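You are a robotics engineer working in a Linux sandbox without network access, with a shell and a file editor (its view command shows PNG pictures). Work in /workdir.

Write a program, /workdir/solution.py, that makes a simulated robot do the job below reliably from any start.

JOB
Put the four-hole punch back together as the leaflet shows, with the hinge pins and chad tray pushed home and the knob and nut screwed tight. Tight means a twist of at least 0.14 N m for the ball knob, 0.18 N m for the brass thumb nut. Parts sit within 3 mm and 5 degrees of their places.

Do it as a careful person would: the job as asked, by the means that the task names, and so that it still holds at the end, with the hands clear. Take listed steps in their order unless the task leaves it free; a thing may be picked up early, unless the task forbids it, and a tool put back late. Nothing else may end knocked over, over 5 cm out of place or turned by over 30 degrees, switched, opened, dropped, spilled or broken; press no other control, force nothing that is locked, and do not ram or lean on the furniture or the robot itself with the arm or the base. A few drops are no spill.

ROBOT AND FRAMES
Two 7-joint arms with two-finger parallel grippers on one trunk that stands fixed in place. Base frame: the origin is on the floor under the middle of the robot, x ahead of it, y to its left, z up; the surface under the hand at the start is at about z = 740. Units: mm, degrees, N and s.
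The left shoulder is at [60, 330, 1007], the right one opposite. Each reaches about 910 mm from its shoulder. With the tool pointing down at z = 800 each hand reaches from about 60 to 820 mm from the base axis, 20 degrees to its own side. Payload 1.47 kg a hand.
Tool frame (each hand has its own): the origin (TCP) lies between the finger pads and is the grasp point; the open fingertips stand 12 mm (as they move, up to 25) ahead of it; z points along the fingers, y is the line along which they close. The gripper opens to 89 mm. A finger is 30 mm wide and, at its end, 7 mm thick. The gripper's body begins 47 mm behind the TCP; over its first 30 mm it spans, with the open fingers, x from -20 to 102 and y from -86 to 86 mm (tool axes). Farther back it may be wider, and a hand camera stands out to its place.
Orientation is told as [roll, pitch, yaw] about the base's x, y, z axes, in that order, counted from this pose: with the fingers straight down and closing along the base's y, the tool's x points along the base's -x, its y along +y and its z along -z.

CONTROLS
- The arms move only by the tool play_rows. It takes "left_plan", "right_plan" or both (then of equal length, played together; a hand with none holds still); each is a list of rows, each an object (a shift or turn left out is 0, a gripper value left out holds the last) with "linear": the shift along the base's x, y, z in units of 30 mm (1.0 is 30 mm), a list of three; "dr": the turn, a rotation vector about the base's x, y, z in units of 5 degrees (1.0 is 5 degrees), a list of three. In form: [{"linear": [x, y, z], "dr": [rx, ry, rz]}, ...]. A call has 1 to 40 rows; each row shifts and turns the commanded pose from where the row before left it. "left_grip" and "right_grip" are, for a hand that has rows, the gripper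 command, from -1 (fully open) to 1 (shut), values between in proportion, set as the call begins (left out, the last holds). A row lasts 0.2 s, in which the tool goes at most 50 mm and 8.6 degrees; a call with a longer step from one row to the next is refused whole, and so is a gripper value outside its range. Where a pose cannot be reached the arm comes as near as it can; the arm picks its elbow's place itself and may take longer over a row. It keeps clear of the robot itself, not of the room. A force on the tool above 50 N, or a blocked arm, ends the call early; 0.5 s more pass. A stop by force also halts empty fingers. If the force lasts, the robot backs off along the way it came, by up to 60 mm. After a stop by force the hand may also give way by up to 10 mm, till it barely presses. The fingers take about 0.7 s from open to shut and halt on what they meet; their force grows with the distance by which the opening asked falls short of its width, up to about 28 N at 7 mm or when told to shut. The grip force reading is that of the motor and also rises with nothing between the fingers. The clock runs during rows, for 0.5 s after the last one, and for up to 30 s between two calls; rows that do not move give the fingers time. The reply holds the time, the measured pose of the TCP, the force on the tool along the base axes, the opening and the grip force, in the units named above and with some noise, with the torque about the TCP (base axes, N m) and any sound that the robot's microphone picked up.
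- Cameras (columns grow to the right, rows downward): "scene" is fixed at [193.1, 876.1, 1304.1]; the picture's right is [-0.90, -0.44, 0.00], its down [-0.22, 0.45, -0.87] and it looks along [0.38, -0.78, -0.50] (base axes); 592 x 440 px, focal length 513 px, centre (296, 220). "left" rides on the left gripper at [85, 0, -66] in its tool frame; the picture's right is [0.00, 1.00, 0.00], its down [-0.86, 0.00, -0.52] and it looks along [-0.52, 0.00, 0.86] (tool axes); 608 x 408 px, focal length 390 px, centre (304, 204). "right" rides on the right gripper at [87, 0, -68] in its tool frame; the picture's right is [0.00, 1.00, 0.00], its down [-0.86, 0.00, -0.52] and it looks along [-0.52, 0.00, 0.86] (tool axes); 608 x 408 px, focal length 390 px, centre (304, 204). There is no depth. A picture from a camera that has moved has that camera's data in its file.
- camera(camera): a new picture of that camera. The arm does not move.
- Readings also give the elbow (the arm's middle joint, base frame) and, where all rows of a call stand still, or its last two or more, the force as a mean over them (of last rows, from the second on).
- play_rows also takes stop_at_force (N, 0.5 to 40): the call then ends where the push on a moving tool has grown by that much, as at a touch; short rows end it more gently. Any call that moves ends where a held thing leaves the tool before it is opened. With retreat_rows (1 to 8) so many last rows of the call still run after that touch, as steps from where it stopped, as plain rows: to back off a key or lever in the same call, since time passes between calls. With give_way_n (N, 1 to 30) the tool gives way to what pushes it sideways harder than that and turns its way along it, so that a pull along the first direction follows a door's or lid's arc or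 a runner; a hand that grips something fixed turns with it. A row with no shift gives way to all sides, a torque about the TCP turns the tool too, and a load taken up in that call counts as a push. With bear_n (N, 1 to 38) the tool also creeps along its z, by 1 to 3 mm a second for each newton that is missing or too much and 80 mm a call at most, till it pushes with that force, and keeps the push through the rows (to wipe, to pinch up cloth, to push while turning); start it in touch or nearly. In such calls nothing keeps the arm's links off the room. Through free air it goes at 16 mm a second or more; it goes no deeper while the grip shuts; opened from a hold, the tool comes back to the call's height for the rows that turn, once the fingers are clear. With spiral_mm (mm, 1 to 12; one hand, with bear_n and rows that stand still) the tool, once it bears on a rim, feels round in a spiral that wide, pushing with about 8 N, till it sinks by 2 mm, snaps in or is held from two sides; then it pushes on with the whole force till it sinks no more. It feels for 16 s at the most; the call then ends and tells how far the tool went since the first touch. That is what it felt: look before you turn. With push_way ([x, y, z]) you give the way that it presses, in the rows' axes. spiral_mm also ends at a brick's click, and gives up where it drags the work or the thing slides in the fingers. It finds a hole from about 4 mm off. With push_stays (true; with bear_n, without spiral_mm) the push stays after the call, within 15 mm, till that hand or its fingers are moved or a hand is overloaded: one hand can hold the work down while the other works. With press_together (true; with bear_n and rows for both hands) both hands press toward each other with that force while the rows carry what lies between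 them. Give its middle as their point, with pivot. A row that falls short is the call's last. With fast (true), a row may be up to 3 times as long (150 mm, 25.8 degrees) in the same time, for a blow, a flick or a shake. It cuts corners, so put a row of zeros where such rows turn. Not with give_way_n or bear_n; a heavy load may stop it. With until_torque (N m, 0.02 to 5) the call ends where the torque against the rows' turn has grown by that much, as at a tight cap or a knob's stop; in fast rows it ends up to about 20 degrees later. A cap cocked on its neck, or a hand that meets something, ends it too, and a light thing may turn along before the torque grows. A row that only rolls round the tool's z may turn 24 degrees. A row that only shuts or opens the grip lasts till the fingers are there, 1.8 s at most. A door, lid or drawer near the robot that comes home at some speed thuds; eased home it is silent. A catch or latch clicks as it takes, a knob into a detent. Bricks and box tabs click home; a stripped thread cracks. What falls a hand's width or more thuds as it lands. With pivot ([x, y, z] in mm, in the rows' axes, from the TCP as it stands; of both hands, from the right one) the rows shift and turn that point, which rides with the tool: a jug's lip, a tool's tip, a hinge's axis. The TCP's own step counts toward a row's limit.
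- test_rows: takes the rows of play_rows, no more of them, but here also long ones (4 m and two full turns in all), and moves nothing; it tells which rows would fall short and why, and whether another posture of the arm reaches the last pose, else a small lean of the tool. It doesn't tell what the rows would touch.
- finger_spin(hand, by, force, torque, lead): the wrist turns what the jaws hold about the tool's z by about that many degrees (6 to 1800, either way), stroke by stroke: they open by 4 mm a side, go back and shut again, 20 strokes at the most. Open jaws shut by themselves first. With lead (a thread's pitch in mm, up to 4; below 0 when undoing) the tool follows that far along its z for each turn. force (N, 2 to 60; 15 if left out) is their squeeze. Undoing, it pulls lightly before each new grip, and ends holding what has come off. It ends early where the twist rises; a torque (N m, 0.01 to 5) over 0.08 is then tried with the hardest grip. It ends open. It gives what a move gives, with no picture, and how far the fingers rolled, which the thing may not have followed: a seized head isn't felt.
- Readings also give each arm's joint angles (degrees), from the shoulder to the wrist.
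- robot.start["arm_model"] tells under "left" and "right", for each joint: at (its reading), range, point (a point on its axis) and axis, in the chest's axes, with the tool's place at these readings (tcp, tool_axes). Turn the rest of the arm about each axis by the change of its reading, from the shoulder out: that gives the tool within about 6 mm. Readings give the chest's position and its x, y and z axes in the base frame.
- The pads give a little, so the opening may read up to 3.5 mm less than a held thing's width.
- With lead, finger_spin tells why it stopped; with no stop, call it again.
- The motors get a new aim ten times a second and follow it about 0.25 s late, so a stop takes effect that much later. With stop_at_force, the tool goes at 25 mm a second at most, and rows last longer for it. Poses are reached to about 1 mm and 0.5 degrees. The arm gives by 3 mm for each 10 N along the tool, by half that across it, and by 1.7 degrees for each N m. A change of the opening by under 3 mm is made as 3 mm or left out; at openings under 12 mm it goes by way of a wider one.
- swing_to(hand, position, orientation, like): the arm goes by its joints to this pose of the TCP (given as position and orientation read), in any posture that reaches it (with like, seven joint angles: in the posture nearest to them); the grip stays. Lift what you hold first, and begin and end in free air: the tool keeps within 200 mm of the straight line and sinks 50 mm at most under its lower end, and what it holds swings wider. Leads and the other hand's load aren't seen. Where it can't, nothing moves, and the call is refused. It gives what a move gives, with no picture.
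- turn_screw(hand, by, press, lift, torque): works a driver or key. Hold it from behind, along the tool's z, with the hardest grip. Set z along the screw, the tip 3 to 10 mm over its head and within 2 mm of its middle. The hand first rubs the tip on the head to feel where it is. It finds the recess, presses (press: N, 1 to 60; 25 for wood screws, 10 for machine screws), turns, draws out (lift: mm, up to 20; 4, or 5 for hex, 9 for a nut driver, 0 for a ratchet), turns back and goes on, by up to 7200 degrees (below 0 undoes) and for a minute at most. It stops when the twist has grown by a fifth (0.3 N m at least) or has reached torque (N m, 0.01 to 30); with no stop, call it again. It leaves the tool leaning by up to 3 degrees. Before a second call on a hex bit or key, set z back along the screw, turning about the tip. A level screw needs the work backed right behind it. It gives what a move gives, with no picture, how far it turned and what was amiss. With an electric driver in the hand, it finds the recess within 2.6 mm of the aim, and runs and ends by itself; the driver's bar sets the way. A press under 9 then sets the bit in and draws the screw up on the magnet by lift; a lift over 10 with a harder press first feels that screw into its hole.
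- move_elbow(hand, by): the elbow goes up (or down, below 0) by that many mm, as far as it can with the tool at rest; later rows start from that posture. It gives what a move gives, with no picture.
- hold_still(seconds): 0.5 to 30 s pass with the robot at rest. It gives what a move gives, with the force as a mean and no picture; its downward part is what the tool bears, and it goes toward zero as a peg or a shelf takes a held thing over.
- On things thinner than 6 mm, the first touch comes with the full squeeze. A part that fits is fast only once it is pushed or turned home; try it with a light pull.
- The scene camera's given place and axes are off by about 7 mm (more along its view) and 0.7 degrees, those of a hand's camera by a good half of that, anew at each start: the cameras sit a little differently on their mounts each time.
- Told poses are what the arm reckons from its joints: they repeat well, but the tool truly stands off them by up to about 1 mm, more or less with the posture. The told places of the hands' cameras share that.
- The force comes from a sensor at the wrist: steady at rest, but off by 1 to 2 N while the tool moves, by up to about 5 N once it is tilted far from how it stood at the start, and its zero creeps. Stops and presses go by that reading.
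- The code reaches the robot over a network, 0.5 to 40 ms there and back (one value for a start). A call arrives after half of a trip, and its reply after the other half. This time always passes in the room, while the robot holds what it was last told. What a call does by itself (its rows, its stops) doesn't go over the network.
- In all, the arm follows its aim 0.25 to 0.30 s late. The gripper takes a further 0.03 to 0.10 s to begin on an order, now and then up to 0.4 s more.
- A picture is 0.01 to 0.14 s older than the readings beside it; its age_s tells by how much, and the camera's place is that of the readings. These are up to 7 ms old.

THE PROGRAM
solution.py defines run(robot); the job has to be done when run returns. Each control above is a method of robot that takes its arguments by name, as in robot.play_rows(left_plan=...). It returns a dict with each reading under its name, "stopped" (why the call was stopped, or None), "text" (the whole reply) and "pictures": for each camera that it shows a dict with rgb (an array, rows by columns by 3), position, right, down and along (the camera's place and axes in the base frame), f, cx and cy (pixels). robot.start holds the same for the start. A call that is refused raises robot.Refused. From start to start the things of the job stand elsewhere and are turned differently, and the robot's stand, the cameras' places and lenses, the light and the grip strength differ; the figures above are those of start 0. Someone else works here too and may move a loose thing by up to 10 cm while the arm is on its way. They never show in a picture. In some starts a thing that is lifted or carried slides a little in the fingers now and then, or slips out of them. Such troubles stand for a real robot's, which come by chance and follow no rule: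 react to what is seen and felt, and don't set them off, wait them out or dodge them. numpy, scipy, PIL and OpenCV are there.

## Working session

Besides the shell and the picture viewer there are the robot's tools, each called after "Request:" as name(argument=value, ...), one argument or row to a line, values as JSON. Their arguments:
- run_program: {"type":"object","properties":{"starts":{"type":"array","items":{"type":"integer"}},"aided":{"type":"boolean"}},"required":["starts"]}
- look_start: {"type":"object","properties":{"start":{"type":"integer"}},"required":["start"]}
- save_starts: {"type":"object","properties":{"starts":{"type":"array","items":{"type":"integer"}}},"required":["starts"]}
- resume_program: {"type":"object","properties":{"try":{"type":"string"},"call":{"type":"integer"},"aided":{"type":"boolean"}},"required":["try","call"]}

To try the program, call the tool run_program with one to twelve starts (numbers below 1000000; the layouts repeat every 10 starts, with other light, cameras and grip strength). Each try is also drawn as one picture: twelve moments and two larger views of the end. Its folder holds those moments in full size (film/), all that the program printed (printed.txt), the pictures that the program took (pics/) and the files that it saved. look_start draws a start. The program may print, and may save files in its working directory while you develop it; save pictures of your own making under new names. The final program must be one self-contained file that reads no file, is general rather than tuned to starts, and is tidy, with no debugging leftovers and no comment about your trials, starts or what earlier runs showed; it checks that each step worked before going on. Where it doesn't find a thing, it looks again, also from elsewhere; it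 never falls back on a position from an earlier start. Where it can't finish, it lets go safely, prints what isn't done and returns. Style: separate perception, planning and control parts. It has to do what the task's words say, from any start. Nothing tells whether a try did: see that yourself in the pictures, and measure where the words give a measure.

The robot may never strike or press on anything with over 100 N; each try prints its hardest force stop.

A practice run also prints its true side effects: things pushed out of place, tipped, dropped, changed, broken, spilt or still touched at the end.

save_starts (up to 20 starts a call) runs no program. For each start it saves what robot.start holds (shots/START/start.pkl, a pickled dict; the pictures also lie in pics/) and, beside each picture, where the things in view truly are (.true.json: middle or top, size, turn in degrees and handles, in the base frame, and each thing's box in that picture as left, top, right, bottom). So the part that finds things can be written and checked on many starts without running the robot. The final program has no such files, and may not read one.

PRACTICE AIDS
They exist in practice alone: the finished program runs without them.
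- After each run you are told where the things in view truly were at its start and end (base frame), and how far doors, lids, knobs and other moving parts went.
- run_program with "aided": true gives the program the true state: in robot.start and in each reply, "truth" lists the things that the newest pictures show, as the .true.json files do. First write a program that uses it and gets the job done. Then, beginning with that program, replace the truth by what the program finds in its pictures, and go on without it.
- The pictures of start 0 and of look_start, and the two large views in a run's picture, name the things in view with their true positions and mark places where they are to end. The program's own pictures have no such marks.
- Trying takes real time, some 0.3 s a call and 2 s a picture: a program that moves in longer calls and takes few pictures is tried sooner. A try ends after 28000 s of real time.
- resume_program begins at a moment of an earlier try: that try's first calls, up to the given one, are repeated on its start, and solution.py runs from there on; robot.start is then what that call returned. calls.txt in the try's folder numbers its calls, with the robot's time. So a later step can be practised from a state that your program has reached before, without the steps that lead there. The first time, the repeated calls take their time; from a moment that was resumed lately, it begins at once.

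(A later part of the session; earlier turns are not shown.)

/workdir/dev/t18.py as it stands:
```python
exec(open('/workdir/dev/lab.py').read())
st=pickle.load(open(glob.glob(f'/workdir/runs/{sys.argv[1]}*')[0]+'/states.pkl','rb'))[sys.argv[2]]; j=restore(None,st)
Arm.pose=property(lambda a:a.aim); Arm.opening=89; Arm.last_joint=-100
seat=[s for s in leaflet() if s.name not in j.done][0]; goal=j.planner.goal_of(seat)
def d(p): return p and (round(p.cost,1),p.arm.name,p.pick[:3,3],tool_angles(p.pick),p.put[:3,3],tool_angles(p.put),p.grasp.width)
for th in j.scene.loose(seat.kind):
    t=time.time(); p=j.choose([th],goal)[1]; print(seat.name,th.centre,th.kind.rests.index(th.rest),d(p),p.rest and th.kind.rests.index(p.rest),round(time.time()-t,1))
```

```bash
cd /workdir/dev; cat src/10_models.py src/30_reach.py; cat lab.py
```

```text
# ======================================================================================
# Models
# ======================================================================================
# Each part's frame is upright when the part is in place, with x toward the back of the
# bed. The bed's frame lies on the table, under the middle of the row of dies.

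BED_TOP = 26.0
DIES = (-120.0, -40.0, 40.0, 120.0)
DOWEL_X, COUNTERBORE = 28.0, 5.0
HEAD_HEIGHT, SPRING_LENGTH, PIN_SHANK = 26.0, 22.0, 38.3
HINGE_X, HINGE_Z = 42.0, 93.9
POST_INSIDE, POST_OUTSIDE = 140.6, 150.8
LEDGE_TOP = 79.3
STUD_X, STUD_Y, STUD_TOP = -25.0, 160.5, 54.0
BED_FRONT, SLOT_FLOOR = -50.0, 6.0
RACK_HOLES, RACK_TOP = (-66.1, -22.0, 22.0, 66.1), 25.0
STAND_DEPTH, FENCE_HEIGHT = 202.0, 180.0
TAB_END = -23.3
KNOB_X, LEVER_THICK, LEVER_BORE = -108.0, 5.0, 14.0


def bed_shape():
    solids = [box((BED_FRONT, 61), (-177.1, 177.1), (3.7, BED_TOP), "purple"),
              box((42.5, 47.6), (-133.2, 133.2), (BED_TOP, 33.5), "purple"),
              box((-43.8, -6.2), (173.3, 177.1), (BED_TOP, 30.3), "purple"),
              lathe([(3, BED_TOP), (3, STUD_TOP - 1), (2, STUD_TOP)],
                    at=frame(STUD_X, STUD_Y), sides=12)]
    marks = outline([(BED_FRONT, -135, 3.7), (BED_FRONT, 135, 3.7),
                     (BED_FRONT, 135, 19.8), (BED_FRONT, -135, 19.8)], (-1, 0, 0))
    for side in (1, -1):
        inside, outside = side * POST_INSIDE, side * POST_OUTSIDE
        solids += [box((26.3, 59.4), (inside, outside), (BED_TOP, 104.5), "purple"),
                   box((44, 59.8), (side * 133.2, inside), (BED_TOP, LEDGE_TOP), "purple"),
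                   box((52.4, 59.8), (side * 133.2, inside), (LEDGE_TOP, 87.3), "purple")]
        marks += rim(3.1, frame(HINGE_X, inside, HINGE_Z, roll=90 * side))
        marks += rim(3.1, frame(HINGE_X, outside, HINGE_Z, roll=-90 * side))
    for y in DIES:
        solids.append(lathe([(3.9, BED_TOP), (3.9, 41.5), (2.4, 43)],
                            at=frame(DOWEL_X, y), sides=12))
        marks += rim(6, frame(0, y, BED_TOP)) + rim(2.9, frame(0, y, BED_TOP))
    return Shape(solids, marks, step=4)


def head_shape():
    return Shape([box((-8.8, 41.7), (-11.8, 11.8), (3, HEAD_HEIGHT), "grey"),
                  box((12.1, 41.7), (-11.8, 11.8), (0, 3))],
                 rim(6.25, frame(z=HEAD_HEIGHT)) + rim(4.1, frame(DOWEL_X, 0, HEAD_HEIGHT))
                 + rim(3.3, frame(z=3, roll=180)) + rim(4.1, frame(DOWEL_X, roll=180)))


def spring_shape():
    return Shape([lathe([(5.6, 0), (5.6, SPRING_LENGTH)], "yellow")], step=1.2)


def pin_shape():
    return Shape([lathe([(2.2, 0), (2.8, 1.2), (2.8, PIN_SHANK)], "steel", sides=16),
                  lathe([(6.9, PIN_SHANK), (6.9, 47), (6, 47.9)], "steel")], step=1.5)


def lever_shape():
    solids = [box((-49.8, 9.5), (-139.6, 139.6), (0, 4.4), "grey"),
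              box((-125.1, -49.8), (-24.2, 24.2), (0, 4.4), "grey"),
              box((-37.4, -26.8), (-100, 100), (4.4, 19.6), "grey"),
              lathe([(2.8, 4.4), (2.8, 21)], at=frame(KNOB_X), sides=12)]
    marks = []
    for side in (1, -1):
        solids.append(box((-9.4, 9.4), (side * 126.7, side * 139.6), (4.4, 22.6), "grey"))
        marks += rim(3, frame(0, side * 126.7, LEVER_BORE, roll=90 * side))
        marks += rim(3, frame(0, side * 139.6, LEVER_BORE, roll=-90 * side))
    return Shape(solids, marks, step=4)


def hinge_pin_shape():
    axis = frame(pitch=90)
    return Shape([lathe([(8.55, -20), (8.55, 0)], "red", axis, sides=8),
                  lathe([(2.9, 0), (2.9, 22), (1.6, 24)], None, axis, sides=12)], step=1.5)


def knob_shape():
    angles = np.radians(np.arange(-80, 81, 16))
    ball = zip(18.2 * np.cos(angles), 26.3 + 14.5 * np.sin(angles))
    return Shape([lathe(ball, "dark"), lathe([(9.7, 0), (9.7, 16)], "dark")])


def stop_shape():
    return Shape([box((-17.8, 17.8), (-11.8, 11.8), (0, 13.8), "yellow")],
                 rim(3.1, frame(z=13.8)) + rim(3.1, frame(roll=180)))


def nut_shape():
    return Shape([lathe([(12.3, 3), (12.3, 14.9)], "yellow"), lathe([(7, 0), (7, 3)], "yellow")],
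                 rim(3.15, frame(z=14.9)) + rim(3.15, frame(roll=180)))


def tray_shape():
    return Shape([box((0, 63), (-133.7, 133.7), (0, 13.2), "dark"),
                  box((-2.5, 0), (-139.5, 139.5), (0, 17.2), "dark"),
                  box((TAB_END, -2.5), (-5.8, 5.8), (1, 21), "dark")], step=4)


def rack_shape():
    marks = [edge for y in RACK_HOLES for edge in rim(3.2, frame(0, y, RACK_TOP))]
    return Shape([box((-19.9, 19.9), (-87.7, 87.7), (0, RACK_TOP), "yellow")], marks, step=4)


def stand_shape():
    leaflet = carry(frame(4.5, 0, 85.3, pitch=29.5), box((0, 5), (-210, 210), (0, 300)).corners)
    return Shape([box((0, STAND_DEPTH), (-225, 225), (65, 79.5), "any"), Solid(leaflet, "any")]
                 + [box((0, STAND_DEPTH), (side * 205, side * 225), (0, 65), "any")
                    for side in (1, -1)], step=6)


class Rest:
    """A way for a shape to rest on the table, and the height at which its colour shows."""

    def __init__(self, shape, level, roll=0.0, pitch=0.0):
        turned = frame(roll=roll, pitch=pitch)
        patches = [carry(turned, solid.corners) for solid in shape.solids if solid.colour]
        middle = (np.vstack(patches).min(0) + np.vstack(patches).max(0))[:2] / 2
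        self.pose = shifted(turned, [*-middle, -carry(turned, shape.corners)[:, 2].min()])
        self.patches = [Solid((patch - [*middle, 0]) * [1, 1, 0.001]) for patch in patches]
        self.level = level
        extents = [np.ptp(np.vstack(patches) @ way) for way in circle(1)]
        self.round, self.size = np.ptp(extents) < 0.5, max(extents)

    def yaws(self, step):
        return np.arange(0, 1 if self.round else 180 if len(self.patches) == 1 else 360, step)


class Kind:
    """A sort of thing.

    rests   each as (level, roll, pitch); the usual one comes first
    grips   each as (a frame whose y is the closing line, width, depth between the pads)
    twins   the moves that leave it the same
    """

    def __init__(self, name, shape, rests, grips=(), twins=(np.eye(4),)):
        self.name, self.shape, self.grips = name, shape, grips
        self.rests = [Rest(shape, *rest) for rest in rests]
        self.twins = twins
        self.round = len(twins) >= len(ROUND)
        self.large = bool(shape.radius > 60)


ROUND = [frame(yaw=yaw) for yaw in range(0, 360, 15)]
BED = Kind("bed", bed_shape(), [(22,)])
STAND = Kind("leaflet stand", stand_shape(), [(70,)])
RACK = Kind("rack", rack_shape(), [(18,)])
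TRAY = Kind("chad tray", tray_shape(), [(9,)],
            [(frame(-16, 0, 13), 11.6, 7), (frame(30.2, 0, 8, yaw=90), 65.5, 5)])
LEVER = Kind("lever plate", lever_shape(), [(3,)], [(frame(-32.1, 0, 14, yaw=90), 12, 7)])
HEAD = Kind("punch head", head_shape(),
            [(26,), (26, 180), (23.6, 90), (23.6, -90), (50.5, 0, 90), (50.5, 0, -90)],
            [(frame(10, 0, 16), 23.6, 9), (frame(16.4, 0, 13, yaw=90), 50.5, 8),
             (frame(16.4, 0, 13, roll=90), 25.9, 8)])
SPRING = Kind("return spring", spring_shape(), [(11,), (5.6, 0, 90)],
              [(frame(z=18), 11.4, 7)],
              ROUND + [frame(z=SPRING_LENGTH, pitch=180) @ twin for twin in ROUND])
PIN = Kind("punch pin", pin_shape(), [(47.5,), (8, 0, 83.7)],
           [(frame(z=43), 13.8, 7), (frame(z=22), 5.6, 3), (frame(z=24, roll=90), 47.9, 3)], ROUND)
HINGE_PIN = Kind("hinge pin", hinge_pin_shape(), [(8,), (14, 0, -90)],
                 [(frame(-13), 15.8, 5.5)], [frame(roll=roll) for roll in range(0, 360, 45)])
KNOB = Kind("ball knob", knob_shape(), [(26,), (14.5, 180), (18, 0, 109)],
            [(frame(z=26.3), 36.3, 10)], ROUND)
STOP = Kind("paper stop", stop_shape(), [(8,), (13, 90), (19, 0, 90)],
            [(frame(z=9, yaw=90), 35.6, 5), (frame(z=10), 23.6, 5)], ROUND[::12])
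NUT = Kind("thumb nut", nut_shape(), [(10,), (7, 180), (14, 0, 90)],
           [(frame(z=9.5), 24.6, 6), (frame(z=6.5), 24.6, 6)], ROUND)
LARGE_KINDS = (BED, STAND, TRAY, LEVER, RACK)
SMALL_KINDS = (KNOB, HEAD, STOP, NUT, HINGE_PIN, SPRING, PIN)


class Seat:
    """A part's place, on the bed or on the part in another seat, and how deep it goes in."""

    def __init__(self, name, kind, place, depth, way=(0, 0, -1), base=None):
        self.name, self.kind, self.place, self.depth = name, kind, place, depth
        self.way, self.base = np.array(way, float), base


def leaflet():
    """The seats, in the order in which the leaflet fills them."""
    spring_foot = HEAD_HEIGHT - COUNTERBORE
    heads = [Seat(f"{HEAD.name} {number}", HEAD, frame(0, y, BED_TOP), 17)
             for number, y in enumerate(DIES, 1)]
    seats = heads + [Seat(f"{kind.name} {number}", kind, frame(z=z), depth, base=head.name)
                     for kind, z, depth in (
                         (SPRING, spring_foot, COUNTERBORE),
                         (PIN, spring_foot + SPRING_LENGTH - PIN_SHANK, PIN_SHANK))
                     for number, head in enumerate(heads, 1)]
    seats.append(Seat(LEVER.name, LEVER, frame(HINGE_X, 0, HINGE_Z - LEVER_BORE), 25))
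    seats += [Seat(f"{name} hinge pin", HINGE_PIN,
                   frame(HINGE_X, side * POST_OUTSIDE, HINGE_Z + 0.5, yaw=-90 * side), 24,
                   (0, -side, 0))
              for name, side in (("right", -1), ("left", 1))]
    return seats + [Seat(KNOB.name, KNOB, frame(KNOB_X, 0, LEVER_THICK), 17, base=LEVER.name),
                    Seat(STOP.name, STOP, frame(STUD_X, STUD_Y, BED_TOP), STUD_TOP - BED_TOP),
                    Seat(NUT.name, NUT, frame(STUD_X, STUD_Y, BED_TOP + 14), 14),
                    Seat(TRAY.name, TRAY, frame(BED_FRONT, 0, SLOT_FLOOR), 63, (1, 0, 0))]


# The things on which a dropped part may come to lie, and how high.
DECKS = {BED: BED_TOP, LEVER: 4.4, TRAY: 2.0, RACK: RACK_TOP}

# For parts that carry others: the pivot about which they have play, and how much they have.
PLAY = {HEAD: (frame(DOWEL_X), (0.2, 0.2, 0.05, 0, 0, 3)),
        LEVER: (frame(z=LEVER_BORE), (0.4, 1, 0.2, 0, 2, 0.1))}


def fingertip(opening):
    """How far the fingertips stand ahead of the TCP; they swing on 55 mm links."""
    return np.sqrt(55.0 ** 2 - (opening / 2 - 8.9) ** 2) - 30.04


@lru_cache(maxsize=None)
def jaws(opening):
    """The solids of both fingers and their links, in the tool's frame."""
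    tip, solids = fingertip(opening), []
    swing = np.arcsin((opening / 2 - 8.9) / 55) + np.radians(20.3)
    knee_y, knee_z = 35 + 59 * np.sin(swing), 59 * np.cos(swing) - 90.7
    for side in (1, -1):
        def slab(half_width, corners):
            return Solid([(x, side * (opening / 2 + y), tip + z)
                          for x in (-half_width, half_width) for y, z in corners])
        knee = (knee_y - opening / 2, knee_z - tip)
        solids += [slab(16, [(0, 0), (6.5, 0), (6.5, -40), (0, -40)]),
                   slab(9, [(6, -6), (11, -6), (13, -10), (13, -40), (6, -40)]),
                   slab(15, [(0, -40), (14, -40), (17, -46), (12, -60), (0, -60)]),
                   slab(10, [(14, -40), (31, -57), knee, (10, -75)])]
    return solids


def fingertips_shape(opening):
    """The plates, pads and ribs of both fingers, as the hand's camera sees them."""
    tip, solids = np.sqrt(57.7 ** 2 - (opening / 2 - 8.3) ** 2) - 34.3, []
    for side in (1, -1):
        for half_width, ys, short in ((15.6, (0, 2), 0), (15.7, (2, 7), 0.9), (7.6, (7, 14), 9.8)):
            solids.append(box((-half_width, half_width), side * (opening / 2 + np.array(ys)),
                              (tip - 37.7, tip - short), "dark"))
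    return Shape(solids)


HAND = Shape([Solid([(x * w, y * d, z) for w, d, z in ((26, 53, -44), (37, 55, -150))
                     for x in (-1, 1) for y in (-1, 1)]),
              Solid([(x, y, z) for x, z in ((77, -77), (101, -63), (114, -85), (37, -128))
                     for y in (-15, 15)]),
              box((-57, -28), (-20, 20), (-118, -81)),
              lathe([(45, -150), (50, -300)], sides=8)], step=8)


@lru_cache(maxsize=None)
def fingers(opening):
    return Shape(jaws(opening), step=4)


# ======================================================================================
# Planning: reach
# ======================================================================================

TOOL_DOWN = np.diag([-1.0, 1.0, -1.0, 1.0])

# stretch: from shoulder to wrist; room: how much nearer the wrist may come to the body;
# bend: of the wrist; twist: of the last joint, 0 and 360 at its ends;
# flip: above 0 where the wrist is bent upward; elbow: its height.
Posture = namedtuple("Posture", "stretch room bend twist flip elbow")


def beyond(value, limit):
    return np.maximum(value - limit, 0)


def tool_pose(position, yaw, pitch=0.0):
    return frame(*position, pitch=pitch, yaw=yaw) @ TOOL_DOWN


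def tool_angles(pose):
    return Rotation.from_matrix((pose @ TOOL_DOWN)[:3, :3]).as_euler("xyz", degrees=True)


class Reach:
    """What an arm can do with its elbow up."""

    UPPER_ARM, FOREARM, WRIST_BACK, WRIST_OFFSET = 297.7, 351.2, 247.0, 76.0
    FOREARM_KINK = np.radians(12.6)

    def __init__(self, shoulder):
        self.shoulder = shoulder
        self.side = np.sign(shoulder[1])

    def posture(self, pose):
        """The posture for a tool pose, or for each in an array of them."""
        axis = pose[..., :3, 2]
        hub = pose[..., :3, 3] - self.WRIST_BACK * axis - self.shoulder
        forearm = ahead = unit(hub * [1, 1, 0])
        for _ in range(3):
            outward = unit(forearm - dot(forearm, axis)[..., None] * axis)
            wrist = hub - self.WRIST_OFFSET * outward
            stretch = np.linalg.norm(wrist, axis=-1)
            cosine = ((stretch ** 2 + self.FOREARM ** 2 - self.UPPER_ARM ** 2)
                      / (2 * stretch * self.FOREARM))
            rise = np.arcsin(wrist[..., 2] / stretch) - np.arccos(np.clip(cosine, -1, 1))
            slope = rise[..., None] - self.FOREARM_KINK
            forearm = unit(wrist * [1, 1, 0]) * np.cos(slope) + UP * np.sin(slope)
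        twist = self.side * (bearing(np.einsum("...i,...ij", outward, pose[..., :3, :3])) - 180)
        x, y, z = (wrist + self.shoulder).T
        to_trunk = np.hypot(x, beyond(abs(y), 160))
        to_other_shoulder = np.linalg.norm(hub + self.shoulder * [0, 2, 0], axis=-1)
        return Posture(stretch, np.min([to_trunk, stretch, to_other_shoulder - 80], axis=0) - 175,
                       angle_between(forearm, axis), (twist + 18) % 360 - 18,
                       -dot(outward, ahead), z - self.FOREARM * np.sin(rise))

    def passable(self, pose):
        posture = self.posture(pose)
        return posture.stretch < 645 and posture.room > -10

    def strain(self, pose):
        """How awkward the pose is: 0 if it is easy, infinite if it is out of reach."""
        stretch, room, bend, twist, flip, _ = self.posture(pose)
        barred = ((stretch > 642) | (room < 0) | (bend < 12)
                  | (stretch > 600) & (abs(twist - 180) > 174))
        return (np.where(barred, np.inf, 0) + beyond(stretch, 610) / 9 + beyond(50, room) / 20
                + beyond(30, bend) / 8 + beyond(abs(twist - 165), 155) / 10 + 5 * beyond(flip, 0))

    def wound_angles(self, pose, twist):
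        """The tool's angles, with whole turns added to the yaw to suit the twist."""
        angles = tool_angles(pose)
        expected = bearing(pose[:3, 3] - self.shoulder) + self.side * twist
        angles[2] = expected + wrap(angles[2] - expected)
        return angles

    def path(self, start, last_joint, poses, stride):
        """Poses in short steps from the start through the given ones; short legs go slowly."""
        position, angles = start[:3, 3], self.wound_angles(start, last_joint + 170)
        for pose in poses:
            shift = pose[:3, 3] - position
            turn = self.wound_angles(pose, self.posture(pose).twist) - angles
            if abs(wrap(turn[2])) < 12 and np.linalg.norm(shift[:2]) < 40:
                turn[2] = wrap(turn[2])
            length = np.linalg.norm(shift)
            count = int(max(length / stride, min(length / 15, 8), np.linalg.norm(turn) / 8) + 0.9999)
            for share in np.arange(1, count + 1) / count:
                yield frame(*position + share * shift, *angles + share * turn) @ TOOL_DOWN
            position, angles = position + shift, angles + turn


import sys,pickle,glob,time,os
for f in sorted(glob.glob('/workdir/dev/src/*.py')): exec(compile(open(f).read(),f,'exec'))
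from PIL import Image
np.set_printoptions(precision=2,suppress=True,linewidth=170)
def rundir(s): return sorted(glob.glob(f'/workdir/runs/*_start{s}'))[0] if isinstance(s,int) else '/workdir/runs/'+s
def load(s):
    d=rundir(s); L=pickle.load(open(d+'/log.pkl','rb')); C={}; V=[]
    for l in L:
        h=l['cam']; st=l['state']
        if h not in C: C[h]=Camera(l['pic'],frame(*st[h+'_position'],*st[h+'_orientation'])@TOOL_DOWN)
        v=View(l['pic'],C[h],st[h+'_width']); v.tag=l.get('tag'); v.hand=h; V.append(v)
    for i in ((5,15) if len(V)==20 else (28,36)): V[i].learn_table()
    S=pickle.load(open(d+'/start.pkl','rb')) if os.path.exists(d+'/start.pkl') else None
    return C,V,S
def true_bed(S):
    t=[t for t in S['truth'] if t['name']=='punch bed'][0]
    return frame(*t['centre'][:2],t['foot_top_z'][0],yaw=t['yaw']+90)@frame(-5.5)
def tile(ims,cols,out='/workdir/pics/m.png'):
    cols=min(cols,len(ims))
    while len(ims)%cols: ims.append(ims[0]*0)
    Image.fromarray(np.vstack([np.hstack(ims[i:i+cols]) for i in range(0,len(ims),cols)])).save(out)
def overlay(items,size=300,cols=6,out='/workdir/pics/m.png',masked=True,gam=.7,pad=20):
    ims=[]
    for shape,pose,v in items:
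        p,px,n=visible_edges(shape,pose,v,masked=masked)
        if not len(px): continue
        c=(px.min(0)+px.max(0))/2; s=size/(np.ptp(px,axis=0).max()+pad)
        M=np.array([[-s,0,size/2+s*c[0]],[0,-s,size/2+s*c[1]]])
        im=cv2.warpAffine((255*(v.rgb/255.)**gam).astype(np.uint8),M,(size,size),flags=cv2.INTER_CUBIC)
        for q in px@M[:,:2].T+M[:,2]: cv2.circle(im,(int(q[0]*8),int(q[1]*8)),5,(0,255,0),-1,cv2.LINE_AA,3)
        ims.append(im)
    tile(ims,cols,out)
def fitdims(name,make,dims,pose,views,spread=(9,9,0.01,0,0,9),ds=3,reaches=(6,5,4,3,2,2,1.5,1.5),per=0.15):
    keys=list(dims); d0=np.array([dims[k] for k in keys],float); n=len(keys); val=np.zeros(6+n+3*len(views))
    mk=lambda v:make(**dict(zip(keys,d0+v[6:6+n])))
    P=lambda v,i:shifted(frame(*pose[:3,3])@frame(*v[:6])@frame(*-pose[:3,3])@pose,v[6+n+3*i:9+n+3*i] if i is not None else 0)
    from scipy.spatial import cKDTree
    for r in reaches:
        sh=mk(val); ms=[Matches(sh,P(val,i),v,r) for i,v in enumerate(views)]
        D=[]
        for k in range(n):
            v2=val.copy(); v2[6+k]+=1e-3; s2=mk(v2); t=cKDTree(s2.points)
            D.append([np.clip((s2.points[t.query(m.points)[1]]-m.points)/1e-3,-3,3) for m in ms])
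        base=[m.points.copy() for m in ms]; v0=val.copy()
        def err(v):
            o=[]
            for i,m in enumerate(ms):
                m.points=base[i]+sum(D[k][i]*(v[6+k]-v0[6+k]) for k in range(n)); o.append(m.errors(P(v,i)))
            return np.concatenate(o)
        val=solve(err,np.concatenate([m.weights for m in ms]),val,np.r_[spread,[ds]*n,[per]*3*len(views)],.7*r)
    T=P(val,None); print(name,T[:3,3],round(bearing(T[:,0]),2),{k:round(float(x),2) for k,x in zip(keys,d0+val[6:6+n])},'res',np.median(abs(err(val))).round(2))
    fitdims.per=val[6+n:].reshape(-1,3); fitdims.dims=d0+val[6:6+n]
    return [(mk(val),P(val,i),v) for i,v in enumerate(views)]
def loadcal(s,f='cal1.pkl'):
    C,V,S=load(s); val=pickle.load(open('/workdir/dev/'+f,'rb'))[s]
    for k,c in enumerate(C.values()): c.correction=frame(*val[6+6*k:12+6*k])
    return C,V,S,(true_bed(S) if S else np.eye(4))@frame(*val[:6])
class FakeArm:
    def __init__(s,n,cam):
        k=1 if n=='left' else -1; s.name=n; s.reach=Reach(np.array([60,330*k,1007.])); s.load=None; s.parked=True; s.aim=s.pose=tool_pose([330,k*480,1050],k*60); s.berth=s.aim; s.camera=cam; s.opening=89; s.last_joint=-140; s.reluctance=lambda t:0
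def loadscene(s):
    C,V,S,bed=loadcal(s); T,o=pickle.load(open(f'/workdir/dev/scene{s}.pkl','rb')); K={k.name:k for k in LARGE_KINDS+SMALL_KINDS}
    th=[Thing(K[n],p,K[n].rests[r]) if n in K else Thing(Kind(n,Shape([Solid(r)],step=8),[]),p) for n,p,r in T]
    sc=Scene(th[0]); sc.things=th; sc.table_outline=o; sc.wall=sc.loose(STAND)[0].pose@frame(207); sc.fences=[t for t in th if not t.rest]
    return sc,Planner(sc,[FakeArm(n,C[n]) for n in('left','right')])
_src=open('/workdir/dev/debug.py').read(); N=[0]; KINDS={k.name:k for k in LARGE_KINDS+SMALL_KINDS}
exec(_src[_src.index('def restore'):_src.index('def wrap_method')]); exec(_src[_src.index('def six'):_src.index('KINDS =')])
class Run:
    """Run('009').at(n) -> (view, job before the picture); after(n) -> job at the next picture"""
    def __init__(s,name): s.dir=glob.glob(f'/workdir/runs/{name}*')[0]; s.L={l['n']:l for l in pickle.load(open(s.dir+'/views.pkl','rb'))}; s.ns=sorted(s.L)
    def job(s,n): return restore(None,s.L[n]['state'])
    def after(s,n): return s.job(s.ns[min(s.ns.index(n)+1,len(s.ns)-1)])
    def view(s,n,job=None):
        l=s.L[n]; job=job or s.job(s.ns[-1]); a=[a for a in job.arms if a.name==l['cam']][0]
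        if not hasattr(s,'files'): s.files=sorted([f for f in glob.glob(s.dir+'/pics/*.png') if not os.path.basename(f).startswith('000')],key=lambda f:int(os.path.basename(f).split('_')[0]))
        v=View(dict(l['pic'],rgb=np.array(Image.open(s.files[s.ns.index(n)]).convert('RGB'))),a.camera,l['opening']); v.arm=a; v.truth=l['truth']; v.n=n; return v
    def at(s,n): j=s.job(n); return s.view(n,j),j
def crop(v,point,half,size=300,items=(),gam=.75):
    c=v.project(point); s=size/(2*half*v.scale(point)); M=np.array([[-s,0,size/2+s*c[0]],[0,-s,size/2+s*c[1]]])
    im=cv2.warpAffine((255*(v.rgb/255.)**gam).astype(np.uint8),M,(size,size),flags=cv2.INTER_CUBIC)
    for k,(sh,p,*o) in enumerate(items):
        for q in visible_edges(sh,p,v,*o)[1]@M[:,:2].T+M[:,2]: cv2.circle(im,(int(q[0]*8),int(q[1]*8)),4,[(0,255,0),(255,0,0),(0,255,255)][k%3],-1,cv2.LINE_AA,3)
    cv2.putText(im,str(getattr(v,'n','')),(2,12),0,.4,(255,255,0)); return im
```

```bash
cd /workdir/dev; for l in "punch head 1" "return spring 2" "punch pin 3" "lever plate" "right hinge pin" "left hinge pin" "ball knob" "paper stop" "thumb nut" ; do python t18.py 027_start74 "$l" 2>&1 | tail -4 | cut -c1-220; done
```

```text
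punch head 1 [ 513.75 -141.85  742.78] 0 (np.float64(4.8), 'left', array([ 505.83, -154.73,  760.39]), array([  0.  , -10.  ,  58.39]), array([609.37, -71.34, 786.39]), array([ -0.  , -10.  ,  -0.66]), 23.6) None 1.1
punch head 1 [ 687.74 -341.64  742.78] 0 (np.float64(4.8), 'right', array([ 680.7 , -328.27,  760.39]), array([  0.  , -10.  , -62.24]), array([609.37, -71.34, 786.39]), array([ -0.  , -10.  ,  -0.66]), 23.6) None 0.5
punch head 1 [ 738.17 -259.73  742.78] 0 (np.float64(7.9), 'right', array([ 751.47, -274.59,  761.67]), array([  0.  ,   0.  , 131.85]), array([604.54, -71.29, 787.67]), array([ 0.  ,  0.  , -0.66]), 23.6) None 0.7
punch head 1 [ 565.81 -357.05  742.78] 0 (np.float64(5.7), 'right', array([ 549.97, -344.93,  761.67]), array([  0.  ,   0.  , -37.42]), array([604.54, -71.29, 787.67]), array([ 0.  ,  0.  , -0.66]), 23.6) None 0.7
return spring 2 [645.09 455.67 740.78] 0 (np.float64(2.2), 'left', array([645.09, 455.67, 765.65]), array([ 0.,  0., 45.]), array([608.98,   8.32, 812.47]), array([  0.  ,   0.  , -15.65]), 11.4) None 0.5
return spring 2 [527.8   67.6  740.78] 0 (np.float64(1.8), 'left', array([527.8 ,  67.6 , 765.65]), array([  0.,   0., -15.]), array([608.98,   8.32, 812.47]), array([  0.  ,   0.  , -15.65]), 11.4) None 0.5
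return spring 2 [685.55 338.96 740.78] 0 (np.float64(2.2), 'left', array([691.34, 340.51, 765.65]), array([ 0.,  0., 15.]), array([614.75,   6.7 , 812.47]), array([  0.  ,   0.  , -15.65]), 11.4) None 0.6
punch pin 3 [531.89 -35.14 753.73] 0 (np.float64(2.3), 'left', array([531.89, -35.14, 790.71]), array([  0.,   0., -15.]), array([609.53,  88.76, 821.59]), array([ 0.  ,  0.  , -0.68]), 13.8) None 0.7
punch pin 3 [614.23 484.73 753.73] 0 (np.float64(2.2), 'left', array([614.23, 484.73, 790.71]), array([ 0.,  0., 30.]), array([609.53,  88.76, 821.59]), array([ 0.  ,  0.  , -0.68]), 13.8) None 0.4
lever plate [439.33 311.1  741.08] 0 (np.float64(4.2), 'left', array([465.03, 311.5 , 761.67]), array([ 0.  ,  0.  , 90.89]), array([619.58,  48.11, 841.69]), array([ 0.  ,  0.  , 89.28]), 12) None 0.1
right hinge pin [385.35  77.86 737.68] 0 (np.float64(6.2), 'right', array([372.38,  55.33, 757.13]), array([ 0.  ,  0.  , 60.05]), array([ 650.13, -125.98,  843.73]), array([ 0.  ,  0.  , 89.38]), 15.8) None 0.4
right hinge pin [448.76 -22.49 737.68] 0 (np.float64(5.1), 'right', array([458.29,   1.7 , 757.13]), array([   0.  ,    0.  , -111.51]), array([ 650.13, -125.98,  843.73]), array([ 0.  ,  0.  , 89.38]), 15.8) None 0.3
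left hinge pin [385.35  77.86 737.68] 0 (np.float64(5.3), 'left', array([372.38,  55.33, 757.13]), array([ 0.  ,  0.  , 60.05]), array([653.33, 223.8 , 843.4 ]), array([  0.  ,   0.  , -90.73]), 15.8) None 0.4
ball knob [446.97  52.8  750.07] 0 (np.float64(1.2), 'left', array([446.97,  52.8 , 770.26]), array([  0.,   0., -15.]), array([543.54,  48.91, 855.1 ]), array([  0.  ,   0.  , -15.51]), 36.3) None 0.2
paper stop [330.74 153.79 736.68] 0 (np.float64(7.3), 'left', array([325.04, 151.94, 761.92]), array([ 0.  ,  0.  , 17.96]), array([580.47, 209.5 , 787.73]), array([ 0.  ,  0.  , -0.69]), 23.6) None 2.6
thumb nut [ 514.81 -248.56  737.23] 0 (np.float64(10.3), 'left', array([ 513.5 , -246.28,  760.68]), array([-7.,  0., 30.]), array([586.37, 209.17, 800.79]), array([  0.  ,   0.  , -15.68]), 24.6) None 0.3
```

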